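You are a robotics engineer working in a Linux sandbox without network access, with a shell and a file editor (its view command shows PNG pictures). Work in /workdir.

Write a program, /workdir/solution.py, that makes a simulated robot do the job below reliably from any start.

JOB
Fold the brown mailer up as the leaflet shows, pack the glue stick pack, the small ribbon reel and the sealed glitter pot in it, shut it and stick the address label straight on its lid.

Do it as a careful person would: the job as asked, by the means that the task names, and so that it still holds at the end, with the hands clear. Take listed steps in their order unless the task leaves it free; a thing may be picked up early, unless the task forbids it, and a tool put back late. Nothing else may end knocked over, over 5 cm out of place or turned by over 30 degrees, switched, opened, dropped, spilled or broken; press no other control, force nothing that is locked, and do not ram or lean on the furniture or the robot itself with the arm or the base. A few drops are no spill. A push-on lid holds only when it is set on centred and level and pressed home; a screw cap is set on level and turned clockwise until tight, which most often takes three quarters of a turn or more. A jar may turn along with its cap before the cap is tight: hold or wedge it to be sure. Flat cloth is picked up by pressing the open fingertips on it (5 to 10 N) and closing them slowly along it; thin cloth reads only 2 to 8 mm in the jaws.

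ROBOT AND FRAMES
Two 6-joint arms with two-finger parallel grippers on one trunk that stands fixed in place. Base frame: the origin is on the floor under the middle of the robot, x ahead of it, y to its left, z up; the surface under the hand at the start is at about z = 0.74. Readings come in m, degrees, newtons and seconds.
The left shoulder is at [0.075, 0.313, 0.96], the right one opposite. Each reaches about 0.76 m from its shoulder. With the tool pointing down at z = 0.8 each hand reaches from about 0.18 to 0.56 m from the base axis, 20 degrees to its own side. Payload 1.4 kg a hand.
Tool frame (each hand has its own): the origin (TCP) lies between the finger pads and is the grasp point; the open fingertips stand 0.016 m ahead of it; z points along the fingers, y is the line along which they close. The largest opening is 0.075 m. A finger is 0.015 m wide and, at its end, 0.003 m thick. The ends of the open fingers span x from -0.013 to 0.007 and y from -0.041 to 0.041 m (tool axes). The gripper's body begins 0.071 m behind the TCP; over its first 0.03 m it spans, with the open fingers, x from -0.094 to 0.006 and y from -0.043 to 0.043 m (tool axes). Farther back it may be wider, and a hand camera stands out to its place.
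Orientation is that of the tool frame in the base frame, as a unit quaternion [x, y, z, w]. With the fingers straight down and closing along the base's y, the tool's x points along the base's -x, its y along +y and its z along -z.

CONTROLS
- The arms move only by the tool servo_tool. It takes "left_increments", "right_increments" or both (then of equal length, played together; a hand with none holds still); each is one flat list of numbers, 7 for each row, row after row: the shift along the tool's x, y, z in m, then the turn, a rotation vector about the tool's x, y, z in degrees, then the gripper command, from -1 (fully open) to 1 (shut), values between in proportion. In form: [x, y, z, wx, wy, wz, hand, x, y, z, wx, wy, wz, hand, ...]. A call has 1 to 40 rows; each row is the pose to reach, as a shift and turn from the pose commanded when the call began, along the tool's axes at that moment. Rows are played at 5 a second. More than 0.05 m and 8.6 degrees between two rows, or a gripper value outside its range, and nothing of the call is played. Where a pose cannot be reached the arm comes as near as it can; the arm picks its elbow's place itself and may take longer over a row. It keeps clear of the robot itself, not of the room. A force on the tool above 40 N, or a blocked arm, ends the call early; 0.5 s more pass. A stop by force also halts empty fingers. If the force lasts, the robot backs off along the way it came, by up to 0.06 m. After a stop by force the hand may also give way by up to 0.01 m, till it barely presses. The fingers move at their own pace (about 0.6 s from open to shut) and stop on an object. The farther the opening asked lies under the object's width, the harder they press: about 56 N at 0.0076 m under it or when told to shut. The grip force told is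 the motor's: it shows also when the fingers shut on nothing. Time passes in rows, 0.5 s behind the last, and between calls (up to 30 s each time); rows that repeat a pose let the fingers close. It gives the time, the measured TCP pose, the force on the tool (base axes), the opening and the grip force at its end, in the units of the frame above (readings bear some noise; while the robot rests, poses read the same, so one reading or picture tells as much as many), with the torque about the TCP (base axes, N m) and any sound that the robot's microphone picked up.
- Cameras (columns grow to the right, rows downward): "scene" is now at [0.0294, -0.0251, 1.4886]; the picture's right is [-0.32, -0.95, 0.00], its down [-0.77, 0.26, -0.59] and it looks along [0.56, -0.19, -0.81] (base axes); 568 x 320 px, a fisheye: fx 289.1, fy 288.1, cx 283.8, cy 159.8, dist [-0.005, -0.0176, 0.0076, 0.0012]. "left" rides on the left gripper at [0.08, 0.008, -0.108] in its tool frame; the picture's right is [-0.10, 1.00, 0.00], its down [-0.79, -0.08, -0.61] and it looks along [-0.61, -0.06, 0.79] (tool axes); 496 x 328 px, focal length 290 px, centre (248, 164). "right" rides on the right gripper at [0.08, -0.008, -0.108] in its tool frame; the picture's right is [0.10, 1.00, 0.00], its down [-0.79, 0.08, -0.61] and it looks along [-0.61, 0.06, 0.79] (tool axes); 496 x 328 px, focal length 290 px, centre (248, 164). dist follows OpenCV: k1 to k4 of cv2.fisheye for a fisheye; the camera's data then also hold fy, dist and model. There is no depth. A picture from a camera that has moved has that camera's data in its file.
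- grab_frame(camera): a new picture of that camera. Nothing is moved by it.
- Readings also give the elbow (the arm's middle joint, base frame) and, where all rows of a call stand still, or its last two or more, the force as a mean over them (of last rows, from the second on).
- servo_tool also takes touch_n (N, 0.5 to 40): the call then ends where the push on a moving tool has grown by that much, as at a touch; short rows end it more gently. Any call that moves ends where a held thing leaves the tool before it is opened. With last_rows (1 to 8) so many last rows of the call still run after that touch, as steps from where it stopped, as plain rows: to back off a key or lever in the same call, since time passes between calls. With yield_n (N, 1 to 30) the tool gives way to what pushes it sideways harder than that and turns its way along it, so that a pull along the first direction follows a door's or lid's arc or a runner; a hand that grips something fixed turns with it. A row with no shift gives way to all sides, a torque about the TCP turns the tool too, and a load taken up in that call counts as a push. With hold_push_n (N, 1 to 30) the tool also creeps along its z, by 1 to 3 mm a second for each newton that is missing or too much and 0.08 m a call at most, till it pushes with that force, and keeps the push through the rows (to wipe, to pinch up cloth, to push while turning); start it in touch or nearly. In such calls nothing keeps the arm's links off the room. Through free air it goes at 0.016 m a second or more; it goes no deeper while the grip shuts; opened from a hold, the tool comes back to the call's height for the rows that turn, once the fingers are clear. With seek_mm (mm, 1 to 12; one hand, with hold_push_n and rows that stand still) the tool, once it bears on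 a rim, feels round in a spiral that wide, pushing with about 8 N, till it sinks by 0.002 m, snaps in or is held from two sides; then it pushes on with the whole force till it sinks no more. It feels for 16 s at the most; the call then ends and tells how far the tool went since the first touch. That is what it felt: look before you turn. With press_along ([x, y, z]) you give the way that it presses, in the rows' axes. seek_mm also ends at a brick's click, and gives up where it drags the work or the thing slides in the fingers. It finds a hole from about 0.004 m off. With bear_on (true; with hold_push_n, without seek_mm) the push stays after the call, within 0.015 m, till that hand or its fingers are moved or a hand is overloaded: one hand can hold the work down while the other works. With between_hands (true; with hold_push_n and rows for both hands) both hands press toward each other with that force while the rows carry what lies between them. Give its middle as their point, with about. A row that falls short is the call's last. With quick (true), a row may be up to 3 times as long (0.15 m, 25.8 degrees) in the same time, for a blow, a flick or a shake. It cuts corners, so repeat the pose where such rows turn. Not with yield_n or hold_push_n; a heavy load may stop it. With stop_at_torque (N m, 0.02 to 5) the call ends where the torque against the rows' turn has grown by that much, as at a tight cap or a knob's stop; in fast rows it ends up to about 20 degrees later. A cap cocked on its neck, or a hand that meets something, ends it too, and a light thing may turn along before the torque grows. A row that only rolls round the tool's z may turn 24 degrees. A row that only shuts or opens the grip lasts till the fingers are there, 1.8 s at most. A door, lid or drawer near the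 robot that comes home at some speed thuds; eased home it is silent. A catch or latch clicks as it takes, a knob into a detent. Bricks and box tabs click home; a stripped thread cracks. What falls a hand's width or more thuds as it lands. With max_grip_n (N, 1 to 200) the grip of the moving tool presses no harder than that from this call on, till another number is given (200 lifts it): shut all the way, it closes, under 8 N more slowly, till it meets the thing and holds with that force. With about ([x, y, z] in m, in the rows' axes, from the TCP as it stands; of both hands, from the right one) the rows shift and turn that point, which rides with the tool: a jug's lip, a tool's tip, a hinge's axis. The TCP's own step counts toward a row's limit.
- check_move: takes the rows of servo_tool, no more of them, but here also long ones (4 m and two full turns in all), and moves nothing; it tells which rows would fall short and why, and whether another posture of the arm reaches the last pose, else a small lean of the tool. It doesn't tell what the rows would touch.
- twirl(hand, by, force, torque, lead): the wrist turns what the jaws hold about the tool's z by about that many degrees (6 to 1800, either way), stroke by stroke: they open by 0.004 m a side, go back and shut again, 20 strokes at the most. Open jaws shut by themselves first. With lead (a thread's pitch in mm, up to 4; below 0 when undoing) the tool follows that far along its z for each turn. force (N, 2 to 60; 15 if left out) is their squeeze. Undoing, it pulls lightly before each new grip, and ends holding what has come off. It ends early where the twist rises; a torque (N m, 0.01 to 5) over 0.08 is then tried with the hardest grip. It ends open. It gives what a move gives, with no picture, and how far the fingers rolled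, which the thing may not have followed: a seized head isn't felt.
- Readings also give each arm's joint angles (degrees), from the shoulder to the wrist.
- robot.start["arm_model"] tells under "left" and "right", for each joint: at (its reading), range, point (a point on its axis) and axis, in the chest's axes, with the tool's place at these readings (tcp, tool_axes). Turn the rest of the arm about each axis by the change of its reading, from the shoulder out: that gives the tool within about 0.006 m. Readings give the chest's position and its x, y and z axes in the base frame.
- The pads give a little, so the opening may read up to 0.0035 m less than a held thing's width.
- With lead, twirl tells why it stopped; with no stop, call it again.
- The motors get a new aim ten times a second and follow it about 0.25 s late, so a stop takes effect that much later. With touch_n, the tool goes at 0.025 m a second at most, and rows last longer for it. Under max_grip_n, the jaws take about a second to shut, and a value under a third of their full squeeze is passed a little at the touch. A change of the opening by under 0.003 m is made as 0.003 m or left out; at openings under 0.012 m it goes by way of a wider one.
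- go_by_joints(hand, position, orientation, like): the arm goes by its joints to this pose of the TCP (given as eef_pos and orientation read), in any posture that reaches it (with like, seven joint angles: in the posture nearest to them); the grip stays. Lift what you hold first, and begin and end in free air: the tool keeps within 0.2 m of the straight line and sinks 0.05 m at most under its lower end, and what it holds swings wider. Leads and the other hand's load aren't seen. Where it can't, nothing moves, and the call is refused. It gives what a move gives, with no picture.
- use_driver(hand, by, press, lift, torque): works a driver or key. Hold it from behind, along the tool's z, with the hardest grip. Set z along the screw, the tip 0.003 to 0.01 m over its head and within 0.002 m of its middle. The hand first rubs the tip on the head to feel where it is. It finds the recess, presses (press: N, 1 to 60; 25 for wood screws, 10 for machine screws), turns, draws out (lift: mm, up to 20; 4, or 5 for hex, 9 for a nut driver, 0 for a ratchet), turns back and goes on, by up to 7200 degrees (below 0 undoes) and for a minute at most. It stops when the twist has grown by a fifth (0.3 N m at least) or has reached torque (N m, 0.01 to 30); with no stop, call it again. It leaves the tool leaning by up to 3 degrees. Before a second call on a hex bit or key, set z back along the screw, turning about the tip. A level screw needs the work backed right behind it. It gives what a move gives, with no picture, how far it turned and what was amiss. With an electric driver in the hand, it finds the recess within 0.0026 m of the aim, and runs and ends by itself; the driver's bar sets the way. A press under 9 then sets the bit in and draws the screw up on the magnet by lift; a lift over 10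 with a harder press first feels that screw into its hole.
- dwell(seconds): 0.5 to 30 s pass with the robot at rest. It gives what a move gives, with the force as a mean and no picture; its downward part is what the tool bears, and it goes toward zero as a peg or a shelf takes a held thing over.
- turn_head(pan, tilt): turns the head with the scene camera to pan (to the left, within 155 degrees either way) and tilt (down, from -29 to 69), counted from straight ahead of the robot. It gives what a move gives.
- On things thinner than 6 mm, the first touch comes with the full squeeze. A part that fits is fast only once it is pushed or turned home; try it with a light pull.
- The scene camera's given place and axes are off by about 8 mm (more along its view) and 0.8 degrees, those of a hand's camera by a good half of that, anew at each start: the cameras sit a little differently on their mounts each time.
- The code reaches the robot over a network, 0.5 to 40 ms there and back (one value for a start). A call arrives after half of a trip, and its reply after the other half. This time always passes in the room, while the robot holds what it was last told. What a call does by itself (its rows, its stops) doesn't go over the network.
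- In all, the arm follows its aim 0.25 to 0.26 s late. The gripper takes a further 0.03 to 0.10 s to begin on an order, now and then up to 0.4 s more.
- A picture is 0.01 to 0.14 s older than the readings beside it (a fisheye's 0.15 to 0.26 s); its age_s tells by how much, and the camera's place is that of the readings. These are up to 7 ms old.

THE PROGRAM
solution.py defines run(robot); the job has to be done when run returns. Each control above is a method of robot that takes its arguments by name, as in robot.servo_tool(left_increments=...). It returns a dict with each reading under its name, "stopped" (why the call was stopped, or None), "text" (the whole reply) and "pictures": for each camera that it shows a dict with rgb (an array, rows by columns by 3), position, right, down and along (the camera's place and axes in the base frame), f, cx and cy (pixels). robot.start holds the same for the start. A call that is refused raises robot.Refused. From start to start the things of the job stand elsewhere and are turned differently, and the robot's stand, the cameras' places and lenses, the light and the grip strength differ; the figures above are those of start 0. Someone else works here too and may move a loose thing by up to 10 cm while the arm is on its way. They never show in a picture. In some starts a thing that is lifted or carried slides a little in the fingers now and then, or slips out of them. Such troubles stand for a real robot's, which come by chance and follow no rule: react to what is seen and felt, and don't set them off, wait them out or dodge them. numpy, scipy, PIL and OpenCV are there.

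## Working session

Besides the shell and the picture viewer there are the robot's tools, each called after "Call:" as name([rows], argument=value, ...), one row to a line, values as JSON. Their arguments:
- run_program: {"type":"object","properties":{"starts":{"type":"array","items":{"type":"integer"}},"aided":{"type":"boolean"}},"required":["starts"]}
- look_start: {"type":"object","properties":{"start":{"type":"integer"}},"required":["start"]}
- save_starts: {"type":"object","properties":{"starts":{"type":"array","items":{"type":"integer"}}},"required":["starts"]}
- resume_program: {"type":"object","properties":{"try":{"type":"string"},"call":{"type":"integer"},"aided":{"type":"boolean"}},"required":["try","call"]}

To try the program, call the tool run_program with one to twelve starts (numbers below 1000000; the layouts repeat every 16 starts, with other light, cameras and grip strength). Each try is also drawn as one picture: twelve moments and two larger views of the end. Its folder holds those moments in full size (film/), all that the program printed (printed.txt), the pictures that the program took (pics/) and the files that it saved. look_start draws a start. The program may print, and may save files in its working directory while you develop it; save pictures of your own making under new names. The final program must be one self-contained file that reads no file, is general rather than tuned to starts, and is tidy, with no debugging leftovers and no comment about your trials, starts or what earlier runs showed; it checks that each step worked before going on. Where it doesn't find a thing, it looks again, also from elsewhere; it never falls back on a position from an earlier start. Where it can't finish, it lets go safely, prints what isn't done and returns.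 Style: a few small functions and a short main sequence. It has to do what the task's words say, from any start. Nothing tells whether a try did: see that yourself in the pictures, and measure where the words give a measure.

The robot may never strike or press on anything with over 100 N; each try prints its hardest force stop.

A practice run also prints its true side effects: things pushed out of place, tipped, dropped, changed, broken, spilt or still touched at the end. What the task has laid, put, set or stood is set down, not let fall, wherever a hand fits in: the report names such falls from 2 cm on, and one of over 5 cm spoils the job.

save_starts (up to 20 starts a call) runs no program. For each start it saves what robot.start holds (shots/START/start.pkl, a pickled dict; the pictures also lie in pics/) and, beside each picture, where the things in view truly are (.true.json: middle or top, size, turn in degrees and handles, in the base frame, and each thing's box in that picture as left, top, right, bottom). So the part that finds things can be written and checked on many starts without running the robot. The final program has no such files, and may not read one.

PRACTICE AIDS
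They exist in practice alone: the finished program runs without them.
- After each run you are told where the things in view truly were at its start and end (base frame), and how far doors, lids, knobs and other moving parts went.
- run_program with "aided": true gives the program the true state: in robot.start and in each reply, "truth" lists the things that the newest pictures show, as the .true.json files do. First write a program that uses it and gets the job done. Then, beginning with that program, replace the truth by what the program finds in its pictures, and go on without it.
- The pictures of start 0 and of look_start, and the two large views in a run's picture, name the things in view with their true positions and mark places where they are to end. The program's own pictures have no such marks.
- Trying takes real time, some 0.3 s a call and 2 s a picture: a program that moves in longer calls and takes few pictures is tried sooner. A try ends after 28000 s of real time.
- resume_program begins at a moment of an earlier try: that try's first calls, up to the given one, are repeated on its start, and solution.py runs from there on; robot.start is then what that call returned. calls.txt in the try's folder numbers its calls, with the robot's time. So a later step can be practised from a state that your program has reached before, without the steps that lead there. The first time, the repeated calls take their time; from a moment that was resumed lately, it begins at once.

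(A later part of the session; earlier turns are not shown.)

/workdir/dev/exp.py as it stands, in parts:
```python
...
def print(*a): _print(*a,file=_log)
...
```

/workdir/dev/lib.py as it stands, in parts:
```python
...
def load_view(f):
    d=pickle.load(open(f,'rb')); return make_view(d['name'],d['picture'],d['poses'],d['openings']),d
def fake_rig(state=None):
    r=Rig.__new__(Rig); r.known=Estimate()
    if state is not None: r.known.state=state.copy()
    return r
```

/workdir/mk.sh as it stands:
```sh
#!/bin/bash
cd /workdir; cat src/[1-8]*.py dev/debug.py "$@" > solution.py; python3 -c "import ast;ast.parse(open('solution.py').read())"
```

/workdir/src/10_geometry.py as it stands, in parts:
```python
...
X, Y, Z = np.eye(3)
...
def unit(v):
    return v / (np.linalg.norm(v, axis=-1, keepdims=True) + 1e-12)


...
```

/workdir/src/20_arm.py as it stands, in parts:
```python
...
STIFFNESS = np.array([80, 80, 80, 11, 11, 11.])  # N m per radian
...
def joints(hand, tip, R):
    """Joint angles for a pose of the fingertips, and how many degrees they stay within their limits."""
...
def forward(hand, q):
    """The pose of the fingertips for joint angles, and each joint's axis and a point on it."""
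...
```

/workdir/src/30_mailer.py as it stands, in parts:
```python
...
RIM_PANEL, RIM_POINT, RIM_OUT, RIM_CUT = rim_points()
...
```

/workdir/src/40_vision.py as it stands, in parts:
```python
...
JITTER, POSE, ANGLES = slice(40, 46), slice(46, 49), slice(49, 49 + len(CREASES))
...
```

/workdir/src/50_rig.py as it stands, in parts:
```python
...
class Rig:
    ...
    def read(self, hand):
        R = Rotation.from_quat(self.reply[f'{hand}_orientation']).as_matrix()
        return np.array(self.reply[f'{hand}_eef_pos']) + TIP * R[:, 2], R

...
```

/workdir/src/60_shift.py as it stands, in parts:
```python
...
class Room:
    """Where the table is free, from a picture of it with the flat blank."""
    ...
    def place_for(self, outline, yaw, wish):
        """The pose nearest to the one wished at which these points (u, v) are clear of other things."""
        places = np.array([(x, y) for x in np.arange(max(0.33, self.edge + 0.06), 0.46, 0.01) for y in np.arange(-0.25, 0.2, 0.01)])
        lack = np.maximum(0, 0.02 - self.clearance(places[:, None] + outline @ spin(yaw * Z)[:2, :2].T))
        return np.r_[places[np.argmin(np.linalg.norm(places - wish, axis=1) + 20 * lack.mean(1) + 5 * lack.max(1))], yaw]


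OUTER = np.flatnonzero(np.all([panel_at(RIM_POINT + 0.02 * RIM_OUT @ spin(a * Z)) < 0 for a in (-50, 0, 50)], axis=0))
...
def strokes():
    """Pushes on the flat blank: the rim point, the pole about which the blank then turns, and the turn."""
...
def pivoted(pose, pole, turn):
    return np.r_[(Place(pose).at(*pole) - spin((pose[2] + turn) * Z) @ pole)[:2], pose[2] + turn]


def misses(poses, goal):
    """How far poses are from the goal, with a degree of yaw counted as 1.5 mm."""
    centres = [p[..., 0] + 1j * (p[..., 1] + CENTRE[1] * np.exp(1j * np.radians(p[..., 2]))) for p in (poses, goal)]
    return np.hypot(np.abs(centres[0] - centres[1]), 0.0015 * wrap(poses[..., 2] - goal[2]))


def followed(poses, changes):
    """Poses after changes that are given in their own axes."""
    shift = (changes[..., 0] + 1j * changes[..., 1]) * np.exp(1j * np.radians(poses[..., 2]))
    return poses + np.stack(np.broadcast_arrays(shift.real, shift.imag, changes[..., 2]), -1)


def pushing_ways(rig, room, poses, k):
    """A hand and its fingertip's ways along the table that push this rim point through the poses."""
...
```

```bash
cd /workdir && cat src/60_shift.py src/70_fold.py dev/r4.py dev/debug.py dev/lib.py
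```

```text
# ---------------------------------------------------------------- sliding the blank about

class Room:
    """Where the table is free, from a picture of it with the flat blank."""
    CELL, CORNER = 0.004, np.array([0.1, -0.6])

    def __init__(self, state, view):
        cells = np.stack(np.meshgrid(np.arange(190), np.arange(300), indexing='ij'), -1) * self.CELL + self.CORNER
        table, camera, mailer = np.dstack([cells, np.full(cells.shape[:2], TABLE)]), true_camera(state, view)[0], Place(state[POSE])
        pixels = project(view.picture, camera, table)
        light = np.log(np.nan_to_num(sample(view.light, pixels)) + 10)
        tint = np.nan_to_num(sample(view.brown / (view.light + 10), pixels))
        hidden = cv2.dilate(np.uint8(panel_at((table - mailer.origin) @ mailer.axes) >= 0), np.ones((7, 7))) > 0
        hidden |= behind_arms(state, view, camera[0], table.reshape(-1, 3)).reshape(hidden.shape)
        middle = ~hidden & (np.linalg.norm(cells - [0.45, -0.05], axis=2) < 0.25)
        plain = (np.abs(tint - np.median(tint[middle])) < 0.1) & (np.abs(light - np.median(light[middle])) < 0.5)
        plain &= np.hypot(*np.gradient(cv2.GaussianBlur(light, (0, 0), 0.7))) < 0.05
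        on_table = (plain & ~hidden)[:, 75:225].sum(1) > 0.4 * (~hidden)[:, 75:225].sum(1)
        first = min(60, np.convolve(on_table, np.ones(6), 'valid').argmax())
        taken = ~plain & ~hidden
        taken[:first + 4] = False
        taken = cv2.morphologyEx(np.uint8(taken), cv2.MORPH_OPEN, np.ones((2, 2)))
        self.edge = self.CORNER[0] + first * self.CELL
        self.distance = cv2.distanceTransform(1 - taken, cv2.DIST_L2, 5) * self.CELL

    def clearance(self, points):
        cell = np.int32(np.clip((points[..., :2] - self.CORNER) / self.CELL + 0.5, 0, np.array(self.distance.shape) - 1))
        return self.distance[cell[..., 0], cell[..., 1]]

    def place_for(self, outline, yaw, wish):
        """The pose nearest to the one wished at which these points (u, v) are clear of other things."""
        places = np.array([(x, y) for x in np.arange(max(0.33, self.edge + 0.06), 0.46, 0.01) for y in np.arange(-0.25, 0.2, 0.01)])
        lack = np.maximum(0, 0.02 - self.clearance(places[:, None] + outline @ spin(yaw * Z)[:2, :2].T))
        return np.r_[places[np.argmin(np.linalg.norm(places - wish, axis=1) + 20 * lack.mean(1) + 5 * lack.max(1))], yaw]


OUTER = np.flatnonzero(np.all([panel_at(RIM_POINT + 0.02 * RIM_OUT @ spin(a * Z)) < 0 for a in (-50, 0, 50)], axis=0))
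CENTRE = np.r_[np.argwhere(PANEL_MAP >= 0).mean(0)[::-1] / 1000 - 0.3, 0]
DRAG_RADIUS = 0.115  # the mean distance of the blank's friction from its centre


def strokes():
    """Pushes on the flat blank: the rim point, the pole about which the blank then turns, and the turn."""
    found = []
    for k in OUTER[::2]:
        for push in -RIM_OUT[k] @ np.array([spin(a * Z) for a in (-10, 0, 10)]):
            lever = np.cross(RIM_POINT[k] - CENTRE, push)[2] + 1e-6
            pole = CENTRE + np.cross(Z, push) * DRAG_RADIUS ** 2 / lever
            reach = np.linalg.norm(RIM_POINT[k] - pole) * np.sign(lever)
            found += [(k, pole, np.degrees(length / reach)) for length in (0.025, 0.05, 0.08, 0.12, 0.17, 0.23)
                      if length < 0.09 + abs(lever)]
    return found


def pivoted(pose, pole, turn):
    return np.r_[(Place(pose).at(*pole) - spin((pose[2] + turn) * Z) @ pole)[:2], pose[2] + turn]


def misses(poses, goal):
    """How far poses are from the goal, with a degree of yaw counted as 1.5 mm."""
    centres = [p[..., 0] + 1j * (p[..., 1] + CENTRE[1] * np.exp(1j * np.radians(p[..., 2]))) for p in (poses, goal)]
    return np.hypot(np.abs(centres[0] - centres[1]), 0.0015 * wrap(poses[..., 2] - goal[2]))


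def followed(poses, changes):
    """Poses after changes that are given in their own axes."""
    shift = (changes[..., 0] + 1j * changes[..., 1]) * np.exp(1j * np.radians(poses[..., 2]))
    return poses + np.stack(np.broadcast_arrays(shift.real, shift.imag, changes[..., 2]), -1)


def pushing_ways(rig, room, poses, k):
    """A hand and its fingertip's ways along the table that push this rim point through the poses."""
    clear = [room.clearance(RIM_POINT[OUTER] @ Place(pose).axes.T + Place(pose).origin).min() for pose in poses]
    spots = [(poses[0], 0.014)] + [(pose, 0.004) for pose in poses]
    tips = np.array([Place(pose).at(*(RIM_POINT[k] + gap * RIM_OUT[k])[:2]) for pose, gap in spots])
    pushes = unit(np.gradient(tips, axis=0))
    if min(clear) < min(0.008, clear[0]) or room.clearance(tips).min() < 0.03 or tips[:, 0].min() < max(room.edge + 0.015, 0.25):
        return None
    for lean in 0, 15, 30, 40:
        for hand in sorted(SIDE, key=lambda hand: -SIDE[hand] * tips[0, 1]):
            ways = [touching(tip, from_shoulder(hand, tip, lean, 0, 90), force=0.7 * push - 2 * Z) for tip, push in zip(tips, pushes)]
            if all(way.R[:, 2] @ push > -0.1 for way, push in zip(ways, pushes)) and rig.reaches(hand, [*ways, raised(ways[0], 0.09)], 5):
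                return hand, ways


def turn_flat_blank(rig, room, goal):
    """Push the blank by its rim till it lies near the goal, each time by the best first of two strokes."""
    pushes = strokes()
    changes = np.array([pivoted(np.zeros(3), pole, turn) for _, pole, turn in pushes])
    for _ in range(10):
        pose = rig.known.pose
        if misses(pose, goal) < 0.025:
            return
        ends = followed(pose, changes)
        later = misses(followed(ends[:, None], changes[::5]), goal).min(1)
        for best in np.argsort(0.4 * misses(ends, goal) + np.minimum(misses(ends, goal), later + 0.01)):
            k, pole, turn = pushes[best]
            plan = pushing_ways(rig, room, [pivoted(pose, pole, part) for part in np.linspace(0, turn, 7)], k)
            if plan:
                break
        else:
            break
        hand, ways = plan
        come_down(rig, {hand: ways[0]})
        rig.move({hand: [ways[0]._replace(force=0 * Z, step=0.004), *ways]})
        let_go(rig, {hand: ways[-1]})
        park(rig, hand)
        rig.known.reset(POSE, ends[best], (0.01, 0.01, 5))
        locate(rig)
    if misses(rig.known.pose, goal) > 0.05:
        raise Trouble('the blank could not be turned')


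# ---------------------------------------------------------------- bending creases

class Hinge:
    """A point of a crease, with the directions of its panel when flat and when folded square."""

    def __init__(self, rig, crease, at=0., angles=None):
        panel, known = PANELS[crease], rig.known
        R, t, _ = fold(known.pose, [(angles or {}).get(name, known.angle(name)) for name in CREASES])
        R, t = R[NAMES.index(panel.parent)], t[NAMES.index(panel.parent)]
        self.point = R @ (panel.crease + at * np.abs(np.cross(panel.way, Z))) + t
        self.flat, self.square = R @ panel.way, R @ Z
        self.length = np.ptp(panel.outline @ np.cross(panel.way, Z))

    def along(self, angle):
        return cosd(angle) * self.flat + sind(angle) * self.square

    def push(self, angle, radius, R, effort=1., gap=0.):
        """The way in which a fingertip holds the panel at this angle from its outer side."""
        normal = self.along(angle + 90)
        moment = CREASE_STIFFNESS * self.length * (0.45 * angle + 5.5)
        return touching(self.point + radius * self.along(angle) - (HALF_CARD + gap) * normal, R, normal, effort * moment / radius * normal)


CREASE_STIFFNESS = 0.0367  # N m per degree of spring-back and metre of crease
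KEPT = 0.6                 # the part of a bend that stays after it has been held


def bear(rig, hand, way, direction):
    """Push on along a direction till the soft arm has truly come to this way."""
    extra = 0.
    for _ in range(3):
        lack = (way.tip + FLEX * way.force - rig.pose(hand)[0]) @ direction
        if abs(lack) < 0.0015:
            break
        extra = np.clip(extra + 1.2 * lack, -0.025, 0.025)
        rig.move({hand: [way._replace(tip=way.tip + extra * direction)]})


def edge_way(hinge, R, opening, radius, angle, height=0., force=0 * Z, step=0.012):
    """The way that puts the outer finger's pad at a panel's edge."""
    outer = R[:, 1] * np.sign(R[:, 1] @ hinge.flat)
    return Way(hinge.point + radius * hinge.along(angle) + (height - HALF_CARD) * Z - opening / 2 * outer, R, opening, force, step)


def lift_edge(rig, hand, hinge, R, opening, radius, newtons, top):
    """Press a pad against the edge of a panel that lies flat, and lead it up along its arc by friction."""
    way = lambda *args, **options: edge_way(hinge, R, opening, *args, **options)
    rig.move({hand: [way(radius + 0.012, 0, -0.005, step=0.004)]})
    floor = (rig.pose(hand)[0] - way(radius, 0).tip)[2]
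    ways = [way(radius + 0.012, 0, floor), way(radius - 0.004, 0, floor - 0.001, step=0.004), way(radius, 0, floor, -newtons * hinge.flat - Z)]
    ways += [way(radius, a, floor, 2 * min(1, a / 20) * hinge.along(a + 90) - newtons * hinge.along(a)) for a in range(10, top + 1, 10)]
    rig.move({hand: ways})
    return floor


def ease_edge(rig, hand, hinge, R, opening, radius, newtons, top, floor):
    """Let a lifted edge spring back, and take the pad off it."""
    angles = np.linspace(top, KEPT * top, 4)
    ways = [edge_way(hinge, R, opening, radius, a, floor, part * (2 * hinge.along(a + 90) - newtons * hinge.along(a)))
            for a, part in zip(angles, (1, 0.7, 0.4, 0))]
    off = edge_way(hinge, R, opening, radius + 0.015, angles[-1])
    rig.arrive({hand: [*ways[1:], off, raised(off, 0.03)]})


def start_back_wall(rig, front_hand, near):
    """Hold the back wall down and lift the blank's front edge, which leaves the lid standing off the table."""
    mailer, lid_hand, camera = rig.mailer(), OTHER[front_hand], 90 - 90 * near
    hinge = Hinge(rig, 'back', 0.03 * near)
    hinge.flat = -hinge.flat
    hold, R = touching(mailer.at(0.03 * near, 0.085, 0.003), mailer.tool(0, 30, camera)), mailer.tool(0, -6, camera)
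    come_down(rig, {lid_hand: hold, front_hand: edge_way(hinge, R, 0.03, 0.168, 0)})
    press(rig, lid_hand, hold, 18)
    floor = lift_edge(rig, front_hand, hinge, R, 0.03, 0.156, 8, 60)
    rig.wait(6)
    ease_edge(rig, front_hand, hinge, R, 0.03, 0.156, 8, 60, floor)
    let_go(rig, {lid_hand: hold})
    rig.known.expect('back', 30, 8)


def bend_back_wall(rig, front_hand, near, top):
    """Hold the base and push the back wall over from behind."""
    mailer, lid_hand, camera = rig.mailer(), OTHER[front_hand], 90 - 90 * near
    hinge, now = Hinge(rig, 'back'), rig.known.angle('back')
    hold = touching(mailer.at(0, -0.035, 0.003), mailer.tool(0, -52, camera))

    def way(angle, **options):
        radius = np.interp(angle, (45, 70, 90, 110, 140), (0.175, 0.115, 0.09, 0.075, 0.068))
        return hinge.push(angle, radius, mailer.tool(0, np.clip(122 - angle, 10, 65), camera), **options)

    first = way(now, effort=0, gap=0.02)
    rig.arrive({lid_hand: [Way(first.tip + 0.05 * mailer.v + 0.09 * Z, first.R), Way(first.tip + 0.05 * mailer.v, first.R), first]})
    rig.move({lid_hand: [way(angle, effort=min(1, (angle - now) / 25)) for angle in np.linspace(now, top, 12)]})
    bear(rig, lid_hand, way(top), hinge.along(top + 90))
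    rig.wait(10)
    ways = [way(top - (1 - KEPT) * top * part, effort=1 - part) for part in np.linspace(0.2, 1, 5)]
    rig.arrive({lid_hand: [*ways, way(KEPT * top, effort=0, gap=0.04)]})
    rig.known.expect('back', KEPT * top, 6)
    rig.known.expect('lid', 2, 4)
def test(robot):
    rig = begin(robot, '025', 'calibrated')
    park(rig, *SIDE, wide=True)
    room = rig.room = Room(rig.known.state, rig.view('scene'))
    turn_flat_blank(rig, room, room.place_for(RIM_POINT[OUTER][:, :2], 180, np.array([0.38, 0.03])))
    mark(rig, 'turned')
    start_back_wall(rig, 'left', 1)
    mark(rig, 'x')
    mailer = rig.mailer()
    hold = touching(mailer.at(0, -0.035, 0.003), mailer.tool(0, -52, 0))
    park(rig, 'right')
    come_down(rig, {'left': hold}, 0.12)
    press(rig, 'left', hold, 13)
    locate(rig); rig.look('left')
    bend_back_wall(rig, 'left', 1, 140)
    let_go(rig, {'left': hold}, 0.05)
    park(rig, *SIDE); locate(rig)
    mark(rig, 'back')


# ================================================================ DEBUG (not part of the final program)
import pickle, time, traceback, os, glob, builtins
np.set_printoptions(precision=1, suppress=True, linewidth=200)
_log = open('log.txt', 'w', buffering=1)
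def log(*a): builtins.print(*a, file=_log)
def fmt(v): return '(' + ' '.join(f'{x:.0f}' for x in v) + ')'
def short(n): return n.replace('brown mailer ', '').replace(' wall', '').replace('lid wing', 'wing').replace('tuck ', '')
def tiny(n): return n.replace('right ', 'R').replace('left ', 'L').replace(' ear', 'E')
class Proxy:
    def __init__(s, robot): s.r = robot; s.start = robot.start; s.Refused = robot.Refused; s.calls = 0; s.T = {}; s.seen = []; s.note(robot.start); s.t0 = time.time(); s.time = 0
    def note(s, r):
        if r.get('truth'): s.seen = [short(t['name']) for t in r['truth']]
        for t in r.get('truth') or []: s.T[short(t['name'])] = t
        s.time = r.get('time_s', 0)
    def __getattr__(s, name):
        def call(**kw):
            s.calls += 1; r = getattr(s.r, name)(**kw); s.note(r)
            extra = [l for l in r.get('text', '').split('\n') if l and not l.startswith(('left_', 'right_', 'time_s', 'chest', 'head', 'left joints', 'right joints', 'stops so far'))]
            if extra and name != 'grab_frame': log('   >>', ' | '.join(extra)[:300])
            return r
        return call
    def angles(s):
        m = s.T.get('brown mailer')
        if not m: return ''
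        return f"{fmt(1000 * np.array(m['centre']))} {m['yaw']:.0f} t{m['tilt']} " + ' '.join(f"{tiny(n)}={s.T[n]['now']:.0f}" for n in sorted(s.seen) if 'now' in s.T[n] and abs(s.T[n]['now']) > 1.5)
_move, _view, _take, _wait = Rig.move, Rig.view, Estimate.take_in, Rig.wait
_shots = []
def _dbg_move(rig, paths, *a, **k):
    who = [f.name for f in traceback.extract_stack()[:-1] if not f.name.startswith(('_', '<'))][-1]
    try: _move(rig, paths, *a, **k)
    except Trouble as t:
        log('   !!', t, {h: [round(rig.command(h, w)[1]) for w in ws] for h, ws in paths.items()}); raise
    finally:
        m = rig.mailer(); o = f'{rig.robot.calls} {who}:'
        for h, ws in paths.items():
            tip = rig.pose(h)[0]
            o += f" {h[0]}{fmt(m.axes.T @ (tip - m.origin) * 1000)} e{fmt(m.axes.T @ (tip - ws[-1].tip) * 1000)} F{fmt(m.axes.T @ rig.reply[h + '_contact_force'])} w{rig.width(h) * 1000:.0f}"
        if who != 'park': log(o, '|', rig.robot.angles())
def _dbg_wait(rig, s):
    _wait(rig, s)
    if s > 0.6: log(rig.robot.calls, 'wait', s, '|', rig.robot.angles())
def _dbg_view(rig, camera):
    v = _view(rig, camera); global _rig; _rig = rig
    pickle.dump(dict(name=camera, picture=v.picture, poses=v.poses, openings=v.openings, state=rig.known.state.copy(), covariance=rig.known.covariance.copy(), truth=dict(rig.robot.T), seen=rig.robot.seen), open(f'view{rig.robot.calls:04d}.pkl', 'wb'))
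    return v
def _dbg_take(known, view):
    before = known.state.copy(); ok = _take(known, view); f = support(known.state, view)[1]; o = ''
    if view.name in SIDE:
        rel = lambda st: Place(st[POSE]).axes.T @ (as_it_is(view.name, st[ARM[view.name]], *view.poses[view.name])[0] - Place(st[POSE]).origin) * 1000
        o = f'dtip{fmt(rel(known.state) - rel(before))}'
    log(f'{_rig.robot.calls}   look {view.name} {"ok" if ok else "FAIL"} n{len(f)} {f.mean() if len(f) else 0:.2f} {o} {fmt(known.pose * [1000, 1000, 1])}', ' '.join(f'{tiny(c)}={known.angle(c):.0f}~{known.spread(c):.0f}' for c in CREASES if abs(known.angle(c)) > 2.5), '|', _rig.robot.angles())
    return ok
Rig.move, Rig.view, Estimate.take_in, Rig.wait = _dbg_move, _dbg_view, _dbg_take, _dbg_wait
def mark(rig, name):
    pickle.dump(dict(calls=rig.robot.calls, T=rig.robot.T, state=rig.known.state, covariance=rig.known.covariance, rig={k: v for k, v in vars(rig).items() if k not in ('robot', 'reply', 'known')}), open(f'mark_{name}.pkl', 'wb'))
    log(f'== {name}: call {rig.robot.calls}, t={rig.robot.time:.0f} s, real {time.time() - rig.robot.t0:.0f} s')
def begin(robot, run=None, name=None):
    rig = Rig(Proxy(robot))
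    if run:
        d = pickle.load(open(glob.glob(f'/workdir/runs/{run}*/mark_{name}.pkl')[0], 'rb'))
        vars(rig).update(d['rig']); rig.known.state, rig.known.covariance, rig.robot.calls = d['state'], d['covariance'], d['calls']; rig.robot.T = {**d['T'], **rig.robot.T}
    return rig
def run(robot):
    try: test(robot)
    except Exception: log(traceback.format_exc()[-900:])
import glob,pickle,time,sys
for f in sorted(glob.glob('/workdir/src/[1-8]*.py')): exec(open(f).read())
np.set_printoptions(precision=2,suppress=True,linewidth=220)
def read_pose(r,h):
    R=Rotation.from_quat(r[h+'_orientation']).as_matrix(); return np.array(r[h+'_eef_pos'])+TIP*R[:,2],R
def view_of(s):
    r=s['read']; return make_view(s['cam'],s['pic'],{h:read_pose(r,h) for h in SIDE},{h:r[h+'_grip_width'] for h in SIDE})
def overlay(state,view,sc=1,gamma=0.7):
    im=np.clip(255*(view.picture['rgb'][...,::-1]/255.)**gamma,0,255).astype(np.uint8)
    im=cv2.resize(im,None,fx=sc,fy=sc,interpolation=cv2.INTER_CUBIC)
    _,px,st,_=visible_edges(state,view); f=support(state,view)[1]
    for p,k in zip(px,f): cv2.circle(im,tuple(int(round((v+.5)*sc-.5)) for v in p),1,(0,255,0) if k>0.4 else (0,0,255),-1)
    return im
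def sheet(ims,cols,name='a'):
    H=max(i.shape[0] for i in ims); W=max(i.shape[1] for i in ims)
    ims=[np.pad(i,((0,H-i.shape[0]),(0,W-i.shape[1]),(0,0))) for i in ims]
    while len(ims)%cols: ims.append(0*ims[0])
    cv2.imwrite(f'/workdir/v/{name}.png',np.vstack([np.hstack(ims[i:i+cols]) for i in range(0,len(ims),cols)]))
def load_view(f):
    d=pickle.load(open(f,'rb')); return make_view(d['name'],d['picture'],d['poses'],d['openings']),d
def fake_rig(state=None):
    r=Rig.__new__(Rig); r.known=Estimate()
    if state is not None: r.known.state=state.copy()
    return r
```

```bash
cd /workdir && cat runs/029*/log.txt | cut -c1-260 | tail -40; ls runs/029*/ runs/029*/film; cat dev/plan.py dev/mont.py
```

```text
28 arrive: l(-313 -446 213) e(1 0 3) F(3 1 -2) w75 r(572 103 209) e(1 2 -1) F(-0 -1 -0) w75 | (428 20 741) -122 t0 
30 arrive: r(151 56 15) e(-5 -4 3) F(-1 0 1) w0 | (428 20 741) -122 t0 
31 turn_flat_blank: r(127 -64 -1) e(1 1 -1) F(3 0 5) w0 | (413 73 742) -148 t0 
32 arrive: r(129 -64 89) e(4 1 -1) F(1 1 -1) w0 | (413 73 742) -148 t0 
33 arrive: r(369 13 189) e(1 2 -1) F(-0 1 -0) w0 | (413 73 742) -148 t0 
34   look scene ok n239 0.94  (420 71 212)  | (413 73 742) -148 t0 
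35 arrive: l(-124 129 18) e(-4 3 5) F(-1 1 -0) w0 | (413 73 742) -148 t0 
   >> stopped in row 11 (left hand): the force on the tool passed its limit at 40 N (the readings are from after the stop); the commanded pose is now the measured one
   !! a move ended early: stopped in row 11 (left hand): the force on the tool passed its limit at 40 N (the readings are from after the stop); the commanded pose is now the measured one {'left': [34, 34, 34, 34, 34, 34, 34, 34, 34]}
36 turn_flat_blank: l(-105 139 1) e(-141 -71 -0) F(-0 -0 0) w0 | (412 66 742) -152 t0 
^^^^^^^^^^^^^^^^^^^^^^^^^^^^^^^^^^^^^^^^^^^^^^^^^^^^^^^^^^^^^^
  File "solution.py", line 778, in turn_flat_blank
    rig.move({hand: [ways[0]._replace(force=0 * Z, step=0.004), *ways]})
    ~~~~~~~~^^^^^^^^^^^^^^^^^^^^^^^^^^^^^^^^^^^^^^^^^^^^^^^^^^^^^^^^^^^^
  File "solution.py", line 916, in _dbg_move
    try: _move(rig, paths, *a, **k)
         ~~~~~^^^^^^^^^^^^^^^^^^^^^
  File "solution.py", line 543, in move
    self.play({hand: rows[hand][first:first + 41] for hand in paths}, options)
    ~~~~~~~~~^^^^^^^^^^^^^^^^^^^^^^^^^^^^^^^^^^^^^^^^^^^^^^^^^^^^^^^^^^^^^^^^^
  File "solution.py", line 559, in play
    raise Trouble(f"a move ended early: {self.reply['stopped'] or 'out of reach'}")
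<run_path>.Trouble: a move ended early: stopped in row 11 (left hand): the force on the tool passed its limit at 40 N (the readings are from after the stop); the commanded pose is now the measured one

runs/029_start9/:
calls.txt
film
film.png
log.txt
pics
printed.txt
solution.py
view0029.pkl
view0034.pkl

runs/029_start9/film:
00_45s.png
01_45s.png
02_45s.png
03_48s.png
04_48s.png
05_56s.png
06_56s.png
07_60s.png
08_60s.png
09_67s.png
10_67s.png
11_67s.png
for f in ('core','hand','box','cam','plot'): exec(open(f'/workdir/dev/{f}.py').read())
import itertools
np.set_printoptions(precision=3,suppress=True,linewidth=200)
def sind(a): return np.sin(np.radians(a))
def cosd(a): return np.cos(np.radians(a))
def tip(q,R): return np.asarray(q)-0.016*R[:,2]
def _grid(poly):
    lo,hi=poly.min(0),poly.max(0); G=np.array([(u,v) for u in np.arange(lo[0],hi[0],0.006) for v in np.arange(lo[1],hi[1],0.006)])
    c=poly[:,:2].astype(np.float32); G=G[[cv2.pointPolygonTest(c,(float(u),float(v)),False)>=0 for u,v in G]]
    E=np.vstack([np.linspace(a,b,int(np.linalg.norm(a-b)/0.004)+2) for a,b in zip(poly,np.roll(poly,1,0))])
    return np.vstack([np.c_[G,np.full(len(G),0.0015)],E])
GRID={n:_grid(v[3]) for n,v in PANELS.items()}
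def gaps(h,p,R,opening,placed=None,other=None,skip=()):
    S=arm_spheres(h,p,R,opening); g={'joint':joints(h,p,R)[1]}
    g['stand']=1000*np.min(np.hypot(np.maximum(S[:,0]-0.15,0),np.maximum(S[:,2]-0.85,0))-S[:,3])-15
    body=np.r_[6:16,22:len(S)]
    g['table']=1000*np.min(S[body,2]-S[body,3]-TABLE)
    if other is not None:
        g['hands']=1000*gap(S,other)-10
        if len(S)>52 and len(other)>52: g['wrists']=1000*min(gap(S[52:],other),gap(S,other[52:]),gap(S[46:47],other[46:47])-0.03)-60
    for n,(Q,t) in (placed or {}).items():
        if n in skip: continue
        P=GRID[n]@Q.T+t; g[n]=1000*(np.min(np.linalg.norm(S[:,None,:3]-P,axis=2)-S[:,3:])-0.0015)
    return g
def worst(gs,k=4):
    m={}
    for g in gs:
        for n,v in g.items(): m[n]=min(m.get(n,1e9),v)
    return sorted(((round(float(v)),n) for n,v in m.items()))[:k]
def tool(B,lu,lv,az):
    """tool leaning toward +u by lu and +v by lv degrees; camera toward az (deg from u, ccw)"""
    return B@frame(-np.array([np.tan(np.radians(lu)),np.tan(np.radians(lv)),1]),[cosd(az),sind(az),0])
def draw(placed,spheres,views=((-60,25),(0,0),(-90,0),(-90,89)),c=(0.38,0,0.84),sc=900):
    out=[]
    for az,el in views:
        f=-np.array([cosd(el)*sind(az),cosd(el)*cosd(az),sind(el)]); r=unit(np.cross(f,Z)); d=np.cross(f,r); im=np.full((400,420,3),255,np.uint8)
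        px=lambda P:(np.c_[(P-c)@r,(P-c)@d]*sc+[210,200]).astype(np.int32)
        for n,(Q,t) in placed.items(): cv2.polylines(im,[px(PANELS[n][3]@Q.T+t)],True,(20,90,160),1,cv2.LINE_AA)
        for S,col in zip(spheres,((200,0,0),(0,150,0),(0,0,200),(120,120,120))):
            for q,s in zip(px(S[:,:3]),S[:,3]): cv2.circle(im,tuple(int(v) for v in q),max(1,int(s*sc)),col,1,cv2.LINE_AA)
        out.append(im)
    return out
import sys,cv2,numpy as np,glob
# usage: mont.py run cols scale [patterns...]
run=sorted(glob.glob(f'/workdir/runs/{sys.argv[1]}*'))[-1]; cols=int(sys.argv[2]); sc=float(sys.argv[3])
fs=[]
for p in sys.argv[4:] or ['']: fs+=sorted(f for f in glob.glob(f'{run}/pics/*{p}*.png') if p or '/000_' not in f)
ims=[]
for f in fs:
    im=cv2.imread(f)
    if 'scene' in f: im=im[:,110:458] 
    else: im=im[::-1,::-1]
    im=np.clip(255*(im/255.)**0.7,0,255).astype(np.uint8)
    im=cv2.resize(im,None,fx=sc,fy=sc,interpolation=cv2.INTER_CUBIC)
    cv2.putText(im,f.split('/')[-1][:-4],(3,14),0,0.5,(0,255,255),1); ims.append(im)
H=max(i.shape[0] for i in ims)
rows=[np.hstack([np.pad(i,((0,H-i.shape[0]),(0,2),(0,0))) for i in ims[k:k+cols]]) for k in range(0,len(ims),cols)]
W=max(r.shape[1] for r in rows)
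cv2.imwrite('/workdir/v/a.png',np.vstack([np.pad(r,((0,2),(0,W-r.shape[1]),(0,0))) for r in rows])); print(len(ims),[f.split('/')[-1][:-4] for f in fs])
```

View /workdir/start0/pics/000_scene.png

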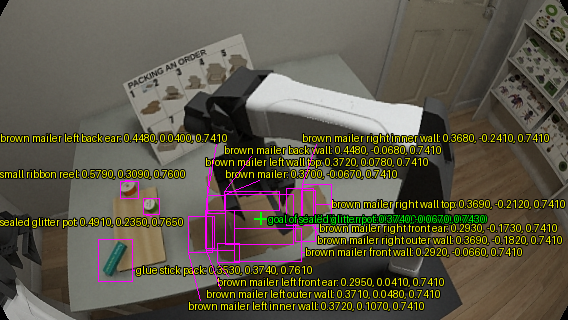

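```bash
cd /workdir && cat > dev/t5.py <<'EOF'
exec(open('/workdir/dev/lib.py').read())
v,d=load_view('runs/029_start9/view0029.pkl'); v2,d2=load_view('runs/029_start9/view0034.pkl')
room=Room(d['state'],v); goal=room.place_for(RIM_POINT[OUTER][:, :2], 180, np.array([0.38, 0.03])); print(goal)
pushes=strokes(); changes=np.array([pivoted(np.zeros(3), pole, turn) for _, pole, turn in pushes])
for pose in (d['state'][POSE],np.array([.42,.071,212])):
    rig=fake_rig(d['state'])
    ends = followed(pose, changes); later = misses(followed(ends[:, None], changes[::5]), goal).min(1)
    for best in np.argsort(0.4 * misses(ends, goal) + np.minimum(misses(ends, goal), later + 0.01)):
        k, pole, turn = pushes[best]
        plan = pushing_ways(rig, room, [pivoted(pose, pole, part) for part in np.linspace(0, turn, 7)], k)
        if plan: break
    h,ws=plan; print(h,turn)
    for w in ws[1::2]:
        p=unit(w.force*[1,1,0]); q=joints(h,w.tip,w.R)[0]; ax,pts=forward(h,q)[2:]
        J=np.cross(ax,w.tip-pts).T
        for name,K in (('K',STIFFNESS),('M',np.array([.3,.3,.12,.03,.012,.002]))):
            C=J/K@J.T; print(name,'Cnn %.4f Cnt %.4f'%(Z@C@Z, Z@C@p),end='  ')
        print(w.tip,p,'lever',(w.R@[.044,0,.182])@p)
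EOF
python3 dev/t5.py
```

```text
[  0.38   0.03 180.  ]
right -28.486072418530796
K Cnn 0.0021 Cnt -0.0005  M Cnn 0.8403 Cnt 0.0296  [ 0.39 -0.14  0.74] [-0.82  0.58 -0.  ] lever 0.0381970253083417
K Cnn 0.0019 Cnt -0.0000  M Cnn 0.7814 Cnt 0.2792  [ 0.36 -0.12  0.74] [-0.74  0.67 -0.  ] lever 0.042138406046587945
K Cnn 0.0019 Cnt 0.0005  M Cnn 0.7603 Cnt 0.5498  [ 0.34 -0.09  0.74] [-0.62  0.79 -0.  ] lever 0.043995935571373546
K Cnn 0.0019 Cnt 0.0009  M Cnn 0.7777 Cnt 0.7483  [ 0.31 -0.05  0.74] [-0.52  0.86 -0.  ] lever 0.04290162408032549
left -41.50998930748312
K Cnn 0.0072 Cnt 0.0016  M Cnn 2.9951 Cnt 1.0972  [0.58 0.02 0.74] [-0.25 -0.97 -0.  ] lever 0.06393035993427895
K Cnn 0.0075 Cnt 0.0013  M Cnn 3.0907 Cnt 0.9470  [ 0.57 -0.04  0.74] [-0.39 -0.92 -0.  ] lever 0.059140174737714414
K Cnn 0.0076 Cnt 0.0004  M Cnn 3.1300 Cnt 0.5567  [ 0.54 -0.08  0.74] [-0.6 -0.8 -0. ] lever 0.046321352220563335
K Cnn 0.0075 Cnt -0.0001  M Cnn 3.1108 Cnt 0.3174  [ 0.5  -0.13  0.74] [-0.74 -0.68 -0.  ] lever 0.03820571503721991
```

View /workdir/runs/029_start9/film/10_67s.png

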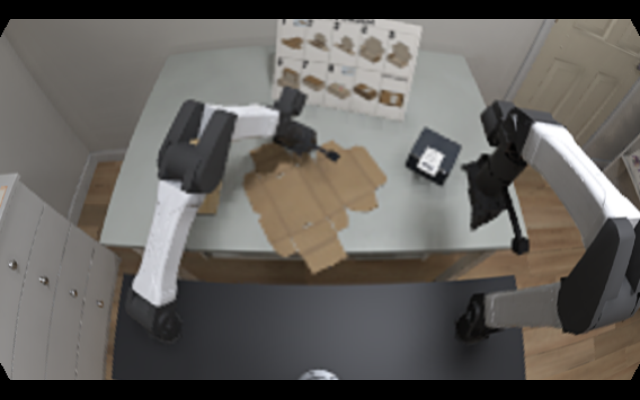

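```bash
cd /workdir && cat runs/029_start9/printed.txt | head -20; tail -3 runs/029_start9/calls.txt | cut -c1-600
```

```text
34 60.0 s grab_frame
35 64.4 s servo_tool
36 67.1 s servo_tool
```

```bash
cd /workdir && python3 - <<'EOF'
s=open('src/60_shift.py').read()
s=s.replace("force=0.7 * push - 2 * Z) for tip","force=0.7 * push - 1.5 * Z, step=0.006) for tip")
open('src/60_shift.py','w').write(s)
EOF
./mk.sh dev/r4.py
```

```text
(no output)
```

Call:
resume_program(try="025_start9", call=27, aided=true)

```text
start 9: the program ran to its end; ended at 81 s after 12 calls; force stops 0; side effects: none; picture: runs/030_start9/film.png
truly, at the start (base frame, m): brown mailer middle [0.428, 0.02, 0.741], turned -122.0 degrees; glue stick pack middle [0.567, 0.437, 0.757], turned -169.0 degrees; brown mailer inside top [0.431, 0.018, 0.743], turned -122.0 degrees; small ribbon reel middle [0.495, 0.286, 0.764], turned 36.0 degrees; sealed glitter pot middle [0.448, 0.405, 0.765], turned 146.0 degrees; address label middle [0.488, -0.289, 0.815], turned -122.0 degrees; label feeder middle [0.527, -0.314, 0.777], turned -122.0 degrees; brown mailer right inner wall middle [0.336, -0.128, 0.741], turned to -0.0 degrees (shut 90.0, open 0.0); brown mailer right wall top middle [0.351, -0.103, 0.741], turned to -0.0 degrees (shut 90.0, open 0.0); order parts board middle [0.49, 0.346, 0.746], turned -90.0 degrees; brown mailer right back ear middle [0.436, -0.112, 0.741], turned to 0.0 degrees (shut 90.0, open 0.0); brown mailer right outer wall middle [0.367, -0.078, 0.741], turned to -0.0 degrees (shut 90.0, open 0.0); brown mailer right lid wing middle [0.509, -0.144, 0.741], turned to 0.0 degrees (shut 90.0, open 0.0); brown mailer right front ear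 middle [0.306, -0.031, 0.741], turned to -0.0 degrees (shut 90.0, open 0.0)
truly, at the end (base frame, m): brown mailer middle [0.389, 0.022, 0.742], turned 175.0 degrees; glue stick pack middle [0.567, 0.437, 0.757], turned -169.0 degrees; brown mailer inside top [0.388, 0.018, 0.743], turned 175.0 degrees; small ribbon reel middle [0.495, 0.286, 0.764], turned 36.0 degrees; sealed glitter pot middle [0.448, 0.405, 0.765], turned 146.0 degrees; address label middle [0.488, -0.289, 0.815], turned -122.0 degrees; brown mailer tuck flap middle [0.368, -0.204, 0.742], turned to -0.0 degrees (shut 90.0, open 0.0); brown mailer right lid wing middle [0.279, -0.123, 0.742], turned to 0.0 degrees (shut 90.0, open 0.0); brown mailer right front ear middle [0.289, 0.109, 0.742], turned to 0.0 degrees (shut 90.0, open 0.0); brown mailer lid middle [0.375, -0.131, 0.742], turned to 0.0 degrees (shut 90.0, open 0.0); order parts board middle [0.49, 0.346, 0.746], turned -90.0 degrees; brown mailer front wall middle [0.396, 0.1, 0.742], turned to 0.0 degrees (shut 90.0, open 0.0); brown mailer right back ear middle [0.275, -0.044, 0.742], turned to 0.0 degrees (shut 90.0, open 0.0); label feeder middle [0.527, -0.314, 0.777], turned -122.0 degrees; brown mailer right inner wall middle [0.216, 0.038, 0.741], turned to 0.1 degrees (shut 90.0, open 0.0); brown mailer right wall top middle [0.245, 0.036, 0.741], turned to -0.1 degrees (shut 90.0, open 0.0)
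truly, parts that move: brown mailer right inner wall turns from 90 (shut) to 0 (open) degrees: -0 at the start, -0 to 0.1 on the way, 0.1 at the end; brown mailer right wall top turns from 90 (shut) to 0 (open) degrees: -0 at the start, -0.1 to -0 on the way, -0.1 at the end; brown mailer right back ear turns from 90 (shut) to 0 (open) degrees: 0 at the start, 0 to 0 on the way, 0 at the end; brown mailer right outer wall turns from 90 (shut) to 0 (open) degrees: -0 at the start, -0 to -0 on the way, -0 at the end; brown mailer right lid wing turns from 90 (shut) to 0 (open) degrees: 0 at the start, 0 to 0 on the way, 0 at the end; brown mailer right front ear turns from 90 (shut) to 0 (open) degrees: -0 at the start, -0 to -0 on the way, 0 at the end; brown mailer left front ear turns from 90 (shut) to 0 (open) degrees: -0 at the start, -0 to -0 on the way, 0 at the end; brown mailer front wall turns from 90 (shut) to 0 (open) degrees: 0 at the start, 0 to 0 on the way, 0 at the end
```

```bash
cd /workdir && cat $(ls -d runs/* | tail -1)/log.txt | cut -c1-240
```

```text
28 arrive: l(-313 -446 213) e(1 0 3) F(3 0 -2) w75 r(571 103 209) e(1 1 -1) F(-1 -3 -1) w75 | (428 20 741) -122 t0 
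30 arrive: r(152 59 14) e(-5 -0 2) F(0 0 1) w0 | (428 20 741) -122 t0 
31 turn_flat_blank: r(128 -66 -1) e(3 -0 -1) F(1 0 -1) w0 | (414 73 741) -149 t0 
32 arrive: r(130 -64 89) e(4 1 -1) F(1 0 -1) w0 | (414 73 742) -149 t0 
33 arrive: r(368 12 188) e(0 1 -2) F(-2 2 -0) w0 | (414 73 742) -149 t0 
34   look scene ok n238 0.94  (421 71 211)  | (414 73 742) -149 t0 
35 arrive: l(-121 129 19) e(-0 4 5) F(-1 1 1) w0 | (414 73 742) -149 t0 
36 turn_flat_blank: l(31 208 1) e(-5 -1 -1) F(1 -4 3) w0 | (389 23 742) 175 t0 
37 arrive: l(30 209 88) e(-6 -0 -4) F(2 -5 -1) w0 | (389 22 742) 175 t0 
38 arrive: l(29 -282 188) e(1 3 -2) F(-1 0 1) w0 | (389 22 742) 175 t0 
39   look scene ok n240 0.90  (398 21 175)  | (389 22 742) 175 t0 
Traceback (most recent call last):
  File "solution.py", line 950, in run
    try: test(robot)
         ~~~~^^^^^^^
  File "solution.py", line 957, in test
    mark(rig, 'turned')
    ~~~~^^^^^^^^^^^^^^^
  File "solution.py", line 941, in mark
    pickle.dump(dict(calls=rig.robot.calls, T=rig.robot.T, state=rig.known.state, covariance=rig.known.covariance, rig={k: v for k, v in vars(rig).items() if k not in ('robot', 'reply', 'known')}), open(f'mark_{name}.pkl', 'wb'))
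    ~~~~~~~~~~~^^^^^^^^^^^^^^^^^^^^^^^^^^^^^^^^^^^^^^^^^^^^^^^^^^^^^^^^^^^^^^^^^^^^^^^^^^^^^^^^^^^^^^^^^^^^^^^^^^^^^^^^^^^^^^^^^^^^^^^^^^^^^^^^^^^^^^^^^^^^^^^^^^^^^^^^^^^^^^^^^^^^^^^^^^^^^^^^^^^^^^^^^^^^^^^^^^^^^^^^^^^^^^^^^^^^^^
_pickle.PicklingError: Can't pickle <class '<run_path>.Room'>: import of module '<run_path>' failed
```

```bash
cd /workdir && python3 - <<'EOF'
s=open('dev/debug.py').read()
s=s.replace("rig={k: v for k, v in vars(rig).items() if k not in ('robot', 'reply', 'known')})","rig={k: v for k, v in vars(rig).items() if k not in ('robot', 'reply', 'known', 'room')}, room=vars(rig.room) if getattr(rig, 'room', None) else None)")
s=s.replace("        vars(rig).update(d['rig']);","        if d.get('room'): rig.room = Room.__new__(Room); vars(rig.room).update(d['room'])\n        vars(rig).update(d['rig']);")
open('dev/debug.py','w').write(s)
EOF
./mk.sh dev/r4.py
```

```text
(no output)
```

Call:
resume_program(try="025_start9", call=27, aided=true)

```text
start 9: the program ran to its end; ended at 115 s after 25 calls; force stops 1, the hardest at 40 N; side effects: none; picture: runs/031_start9/film.png
truly, at the start (base frame, m): brown mailer middle [0.428, 0.02, 0.741], turned -122.0 degrees; glue stick pack middle [0.567, 0.437, 0.757], turned -169.0 degrees; brown mailer inside top [0.431, 0.018, 0.743], turned -122.0 degrees; small ribbon reel middle [0.495, 0.286, 0.764], turned 36.0 degrees; sealed glitter pot middle [0.448, 0.405, 0.765], turned 146.0 degrees; address label middle [0.488, -0.289, 0.815], turned -122.0 degrees; label feeder middle [0.527, -0.314, 0.777], turned -122.0 degrees; brown mailer right inner wall middle [0.336, -0.128, 0.741], turned to -0.0 degrees (shut 90.0, open 0.0); brown mailer right wall top middle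 [0.351, -0.103, 0.741], turned to -0.0 degrees (shut 90.0, open 0.0); order parts board middle [0.49, 0.346, 0.746], turned -90.0 degrees; brown mailer right back ear middle [0.436, -0.112, 0.741], turned to 0.0 degrees (shut 90.0, open 0.0); brown mailer right outer wall middle [0.367, -0.078, 0.741], turned to -0.0 degrees (shut 90.0, open 0.0); brown mailer right lid wing middle [0.509, -0.144, 0.741], turned to 0.0 degrees (shut 90.0, open 0.0); brown mailer right front ear middle [0.306, -0.031, 0.741], turned to -0.0 degrees (shut 90.0, open 0.0)
truly, at the end (base frame, m): brown mailer middle [0.39, 0.024, 0.741], turned 176.0 degrees; brown mailer inside top [0.39, 0.02, 0.743], turned 176.0 degrees; small ribbon reel middle [0.495, 0.286, 0.764], turned 36.0 degrees; address label middle [0.488, -0.289, 0.815], turned -122.0 degrees; brown mailer front wall middle [0.395, 0.102, 0.742], turned to 1.0 degrees (shut 90.0, open 0.0); brown mailer tuck flap middle [0.376, -0.185, 0.818], turned to -0.0 degrees (shut 90.0, open 0.0); brown mailer right front ear middle [0.288, 0.108, 0.742], turned to 0.0 degrees (shut 90.0, open 0.0); brown mailer back wall middle [0.385, -0.051, 0.753], turned to 25.6 degrees (shut 90.0, open 0.0); brown mailer left front ear middle [0.502, 0.093, 0.742], turned to 0.0 degrees (shut 90.0, open 0.0); brown mailer right outer wall middle [0.275, 0.032, 0.742], turned to 0.7 degrees (shut 90.0, open 0.0); brown mailer left outer wall middle [0.505, 0.016, 0.742], turned to 0.7 degrees (shut 90.0, open 0.0); brown mailer lid middle [0.381, -0.12, 0.786], turned to 0.2 degrees (shut 90.0, open 0.0); brown mailer right wall top middle [0.246, 0.034, 0.742], turned to -0.1 degrees (shut 90.0, open 0.0); brown mailer left wall top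 middle [0.535, 0.014, 0.742], turned to -0.0 degrees (shut 90.0, open 0.0); brown mailer right back ear middle [0.278, -0.043, 0.752], turned to 0.2 degrees (shut 90.0, open 0.0); brown mailer left back ear middle [0.492, -0.057, 0.752], turned to 0.1 degrees (shut 90.0, open 0.0)
truly, parts that move: brown mailer right inner wall turns from 90 (shut) to 0 (open) degrees: -0 at the start, -0 to 0.1 on the way, 0.1 at the end; brown mailer right wall top turns from 90 (shut) to 0 (open) degrees: -0 at the start, -0.1 to -0 on the way, -0.1 at the end; brown mailer right back ear turns from 90 (shut) to 0 (open) degrees: 0 at the start, 0 to 0.2 on the way, 0.2 at the end; brown mailer right outer wall turns from 90 (shut) to 0 (open) degrees: -0 at the start, -0 to 2.7 on the way, 0.7 at the end; brown mailer right lid wing turns from 90 (shut) to 0 (open) degrees: 0 at the start, 0 to 0.3 on the way, 0.3 at the end; brown mailer right front ear turns from 90 (shut) to 0 (open) degrees: -0 at the start, -0 to -0 on the way, 0 at the end; brown mailer left front ear turns from 90 (shut) to 0 (open) degrees: -0 at the start, -0 to -0 on the way, 0 at the end; brown mailer front wall turns from 90 (shut) to 0 (open) degrees: 0 at the start, 0 to 6.8 on the way, 1 at the end
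```

```bash
cd /workdir && cat $(ls -d runs/* | tail -1)/log.txt | cut -c1-240 | sed -n '11,$p'
```

```text
39   look scene ok n240 0.91  (399 22 176)  | (390 24 742) 176 t0 
== turned: call 39, t=0 s, real 75 s
40 arrive: r(36 81 19) e(4 -1 2) F(2 1 1) w0 l(33 -103 14) e(3 -2 -0) F(0 1 1) w30 | (390 24 742) 176 t0 
41 press: r(31 84 0) e(-1 2 -4) F(2 2 21) w0 | (390 24 742) 176 t0 
42 lift_edge: l(31 -100 -0) e(1 2 3) F(1 -1 2) w30 | (390 24 742) 176 t0 
43 lift_edge: l(32 -14 133) e(2 -2 -2) F(3 -8 5) w31 | (389 1 784) 176 t56 back=55 front=7 Router=3
44 wait 6 | (389 1 784) 176 t56 back=56 front=7 Router=3
45 arrive: l(31 -73 132) e(1 -1 -0) F(1 -0 -1) w30 | (390 18 764) 176 t26 back=26 Router=3
46 arrive: r(29 82 93) e(-4 -0 -1) F(1 1 -2) w0 | (390 18 765) 176 t27 back=26
== x: call 46, t=104 s, real 130 s
47 arrive: r(126 328 190) e(-1 -3 -0) F(1 -0 -1) w0 | (390 18 765) 176 t27 back=26
48 arrive: l(3 -30 21) e(1 3 4) F(-1 -0 2) w0 | (390 24 742) 176 t1 back=26
49 press: l(4 -34 -1) e(1 -1 -6) F(-1 -1 14) w0 | (390 24 741) 176 t0 back=26
50   look scene ok n217 0.91  (397 23 176) back=27~1 | (390 24 741) 176 t0 back=26
51   look left ok n69 0.86 dtip(-0 1 2) (398 23 176) back=26~1 | (390 24 741) 176 t0 back=26
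   >> stopped in row 16 (right hand): the force on the tool passed its limit at 40 N (the readings are from after the stop); the commanded pose is now the measured one
   !! a move ended early: stopped in row 16 (right hand): the force on the tool passed its limit at 40 N (the readings are from after the stop); the commanded pose is now the measured one {'right': [12, 25, 22]}
52 arrive: r(-3 258 75) e(-5 38 20) F(-0 1 0) w0 | (390 24 741) 176 t0 back=26
tip + 0.05 * mailer.v, first.R), first]})
    ~~~~~~~~~~^^^^^^^^^^^^^^^^^^^^^^^^^^^^^^^^^^^^^^^^^^^^^^^^^^^^^^^^^^^^^^^^^^^^^^^^^^^^^^^^^^^^^^^^^^^^^^^^^^^^^^^^^^^^^^^^^^^^^^
  File "solution.py", line 563, in arrive
    self.move(paths)
    ~~~~~~~~~^^^^^^^
  File "solution.py", line 916, in _dbg_move
    try: _move(rig, paths, *a, **k)
         ~~~~~^^^^^^^^^^^^^^^^^^^^^
  File "solution.py", line 543, in move
    self.play({hand: rows[hand][first:first + 41] for hand in paths}, options)
    ~~~~~~~~~^^^^^^^^^^^^^^^^^^^^^^^^^^^^^^^^^^^^^^^^^^^^^^^^^^^^^^^^^^^^^^^^^
  File "solution.py", line 559, in play
    raise Trouble(f"a move ended early: {self.reply['stopped'] or 'out of reach'}")
<run_path>.Trouble: a move ended early: stopped in row 16 (right hand): the force on the tool passed its limit at 40 N (the readings are from after the stop); the commanded pose is now the measured one
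```

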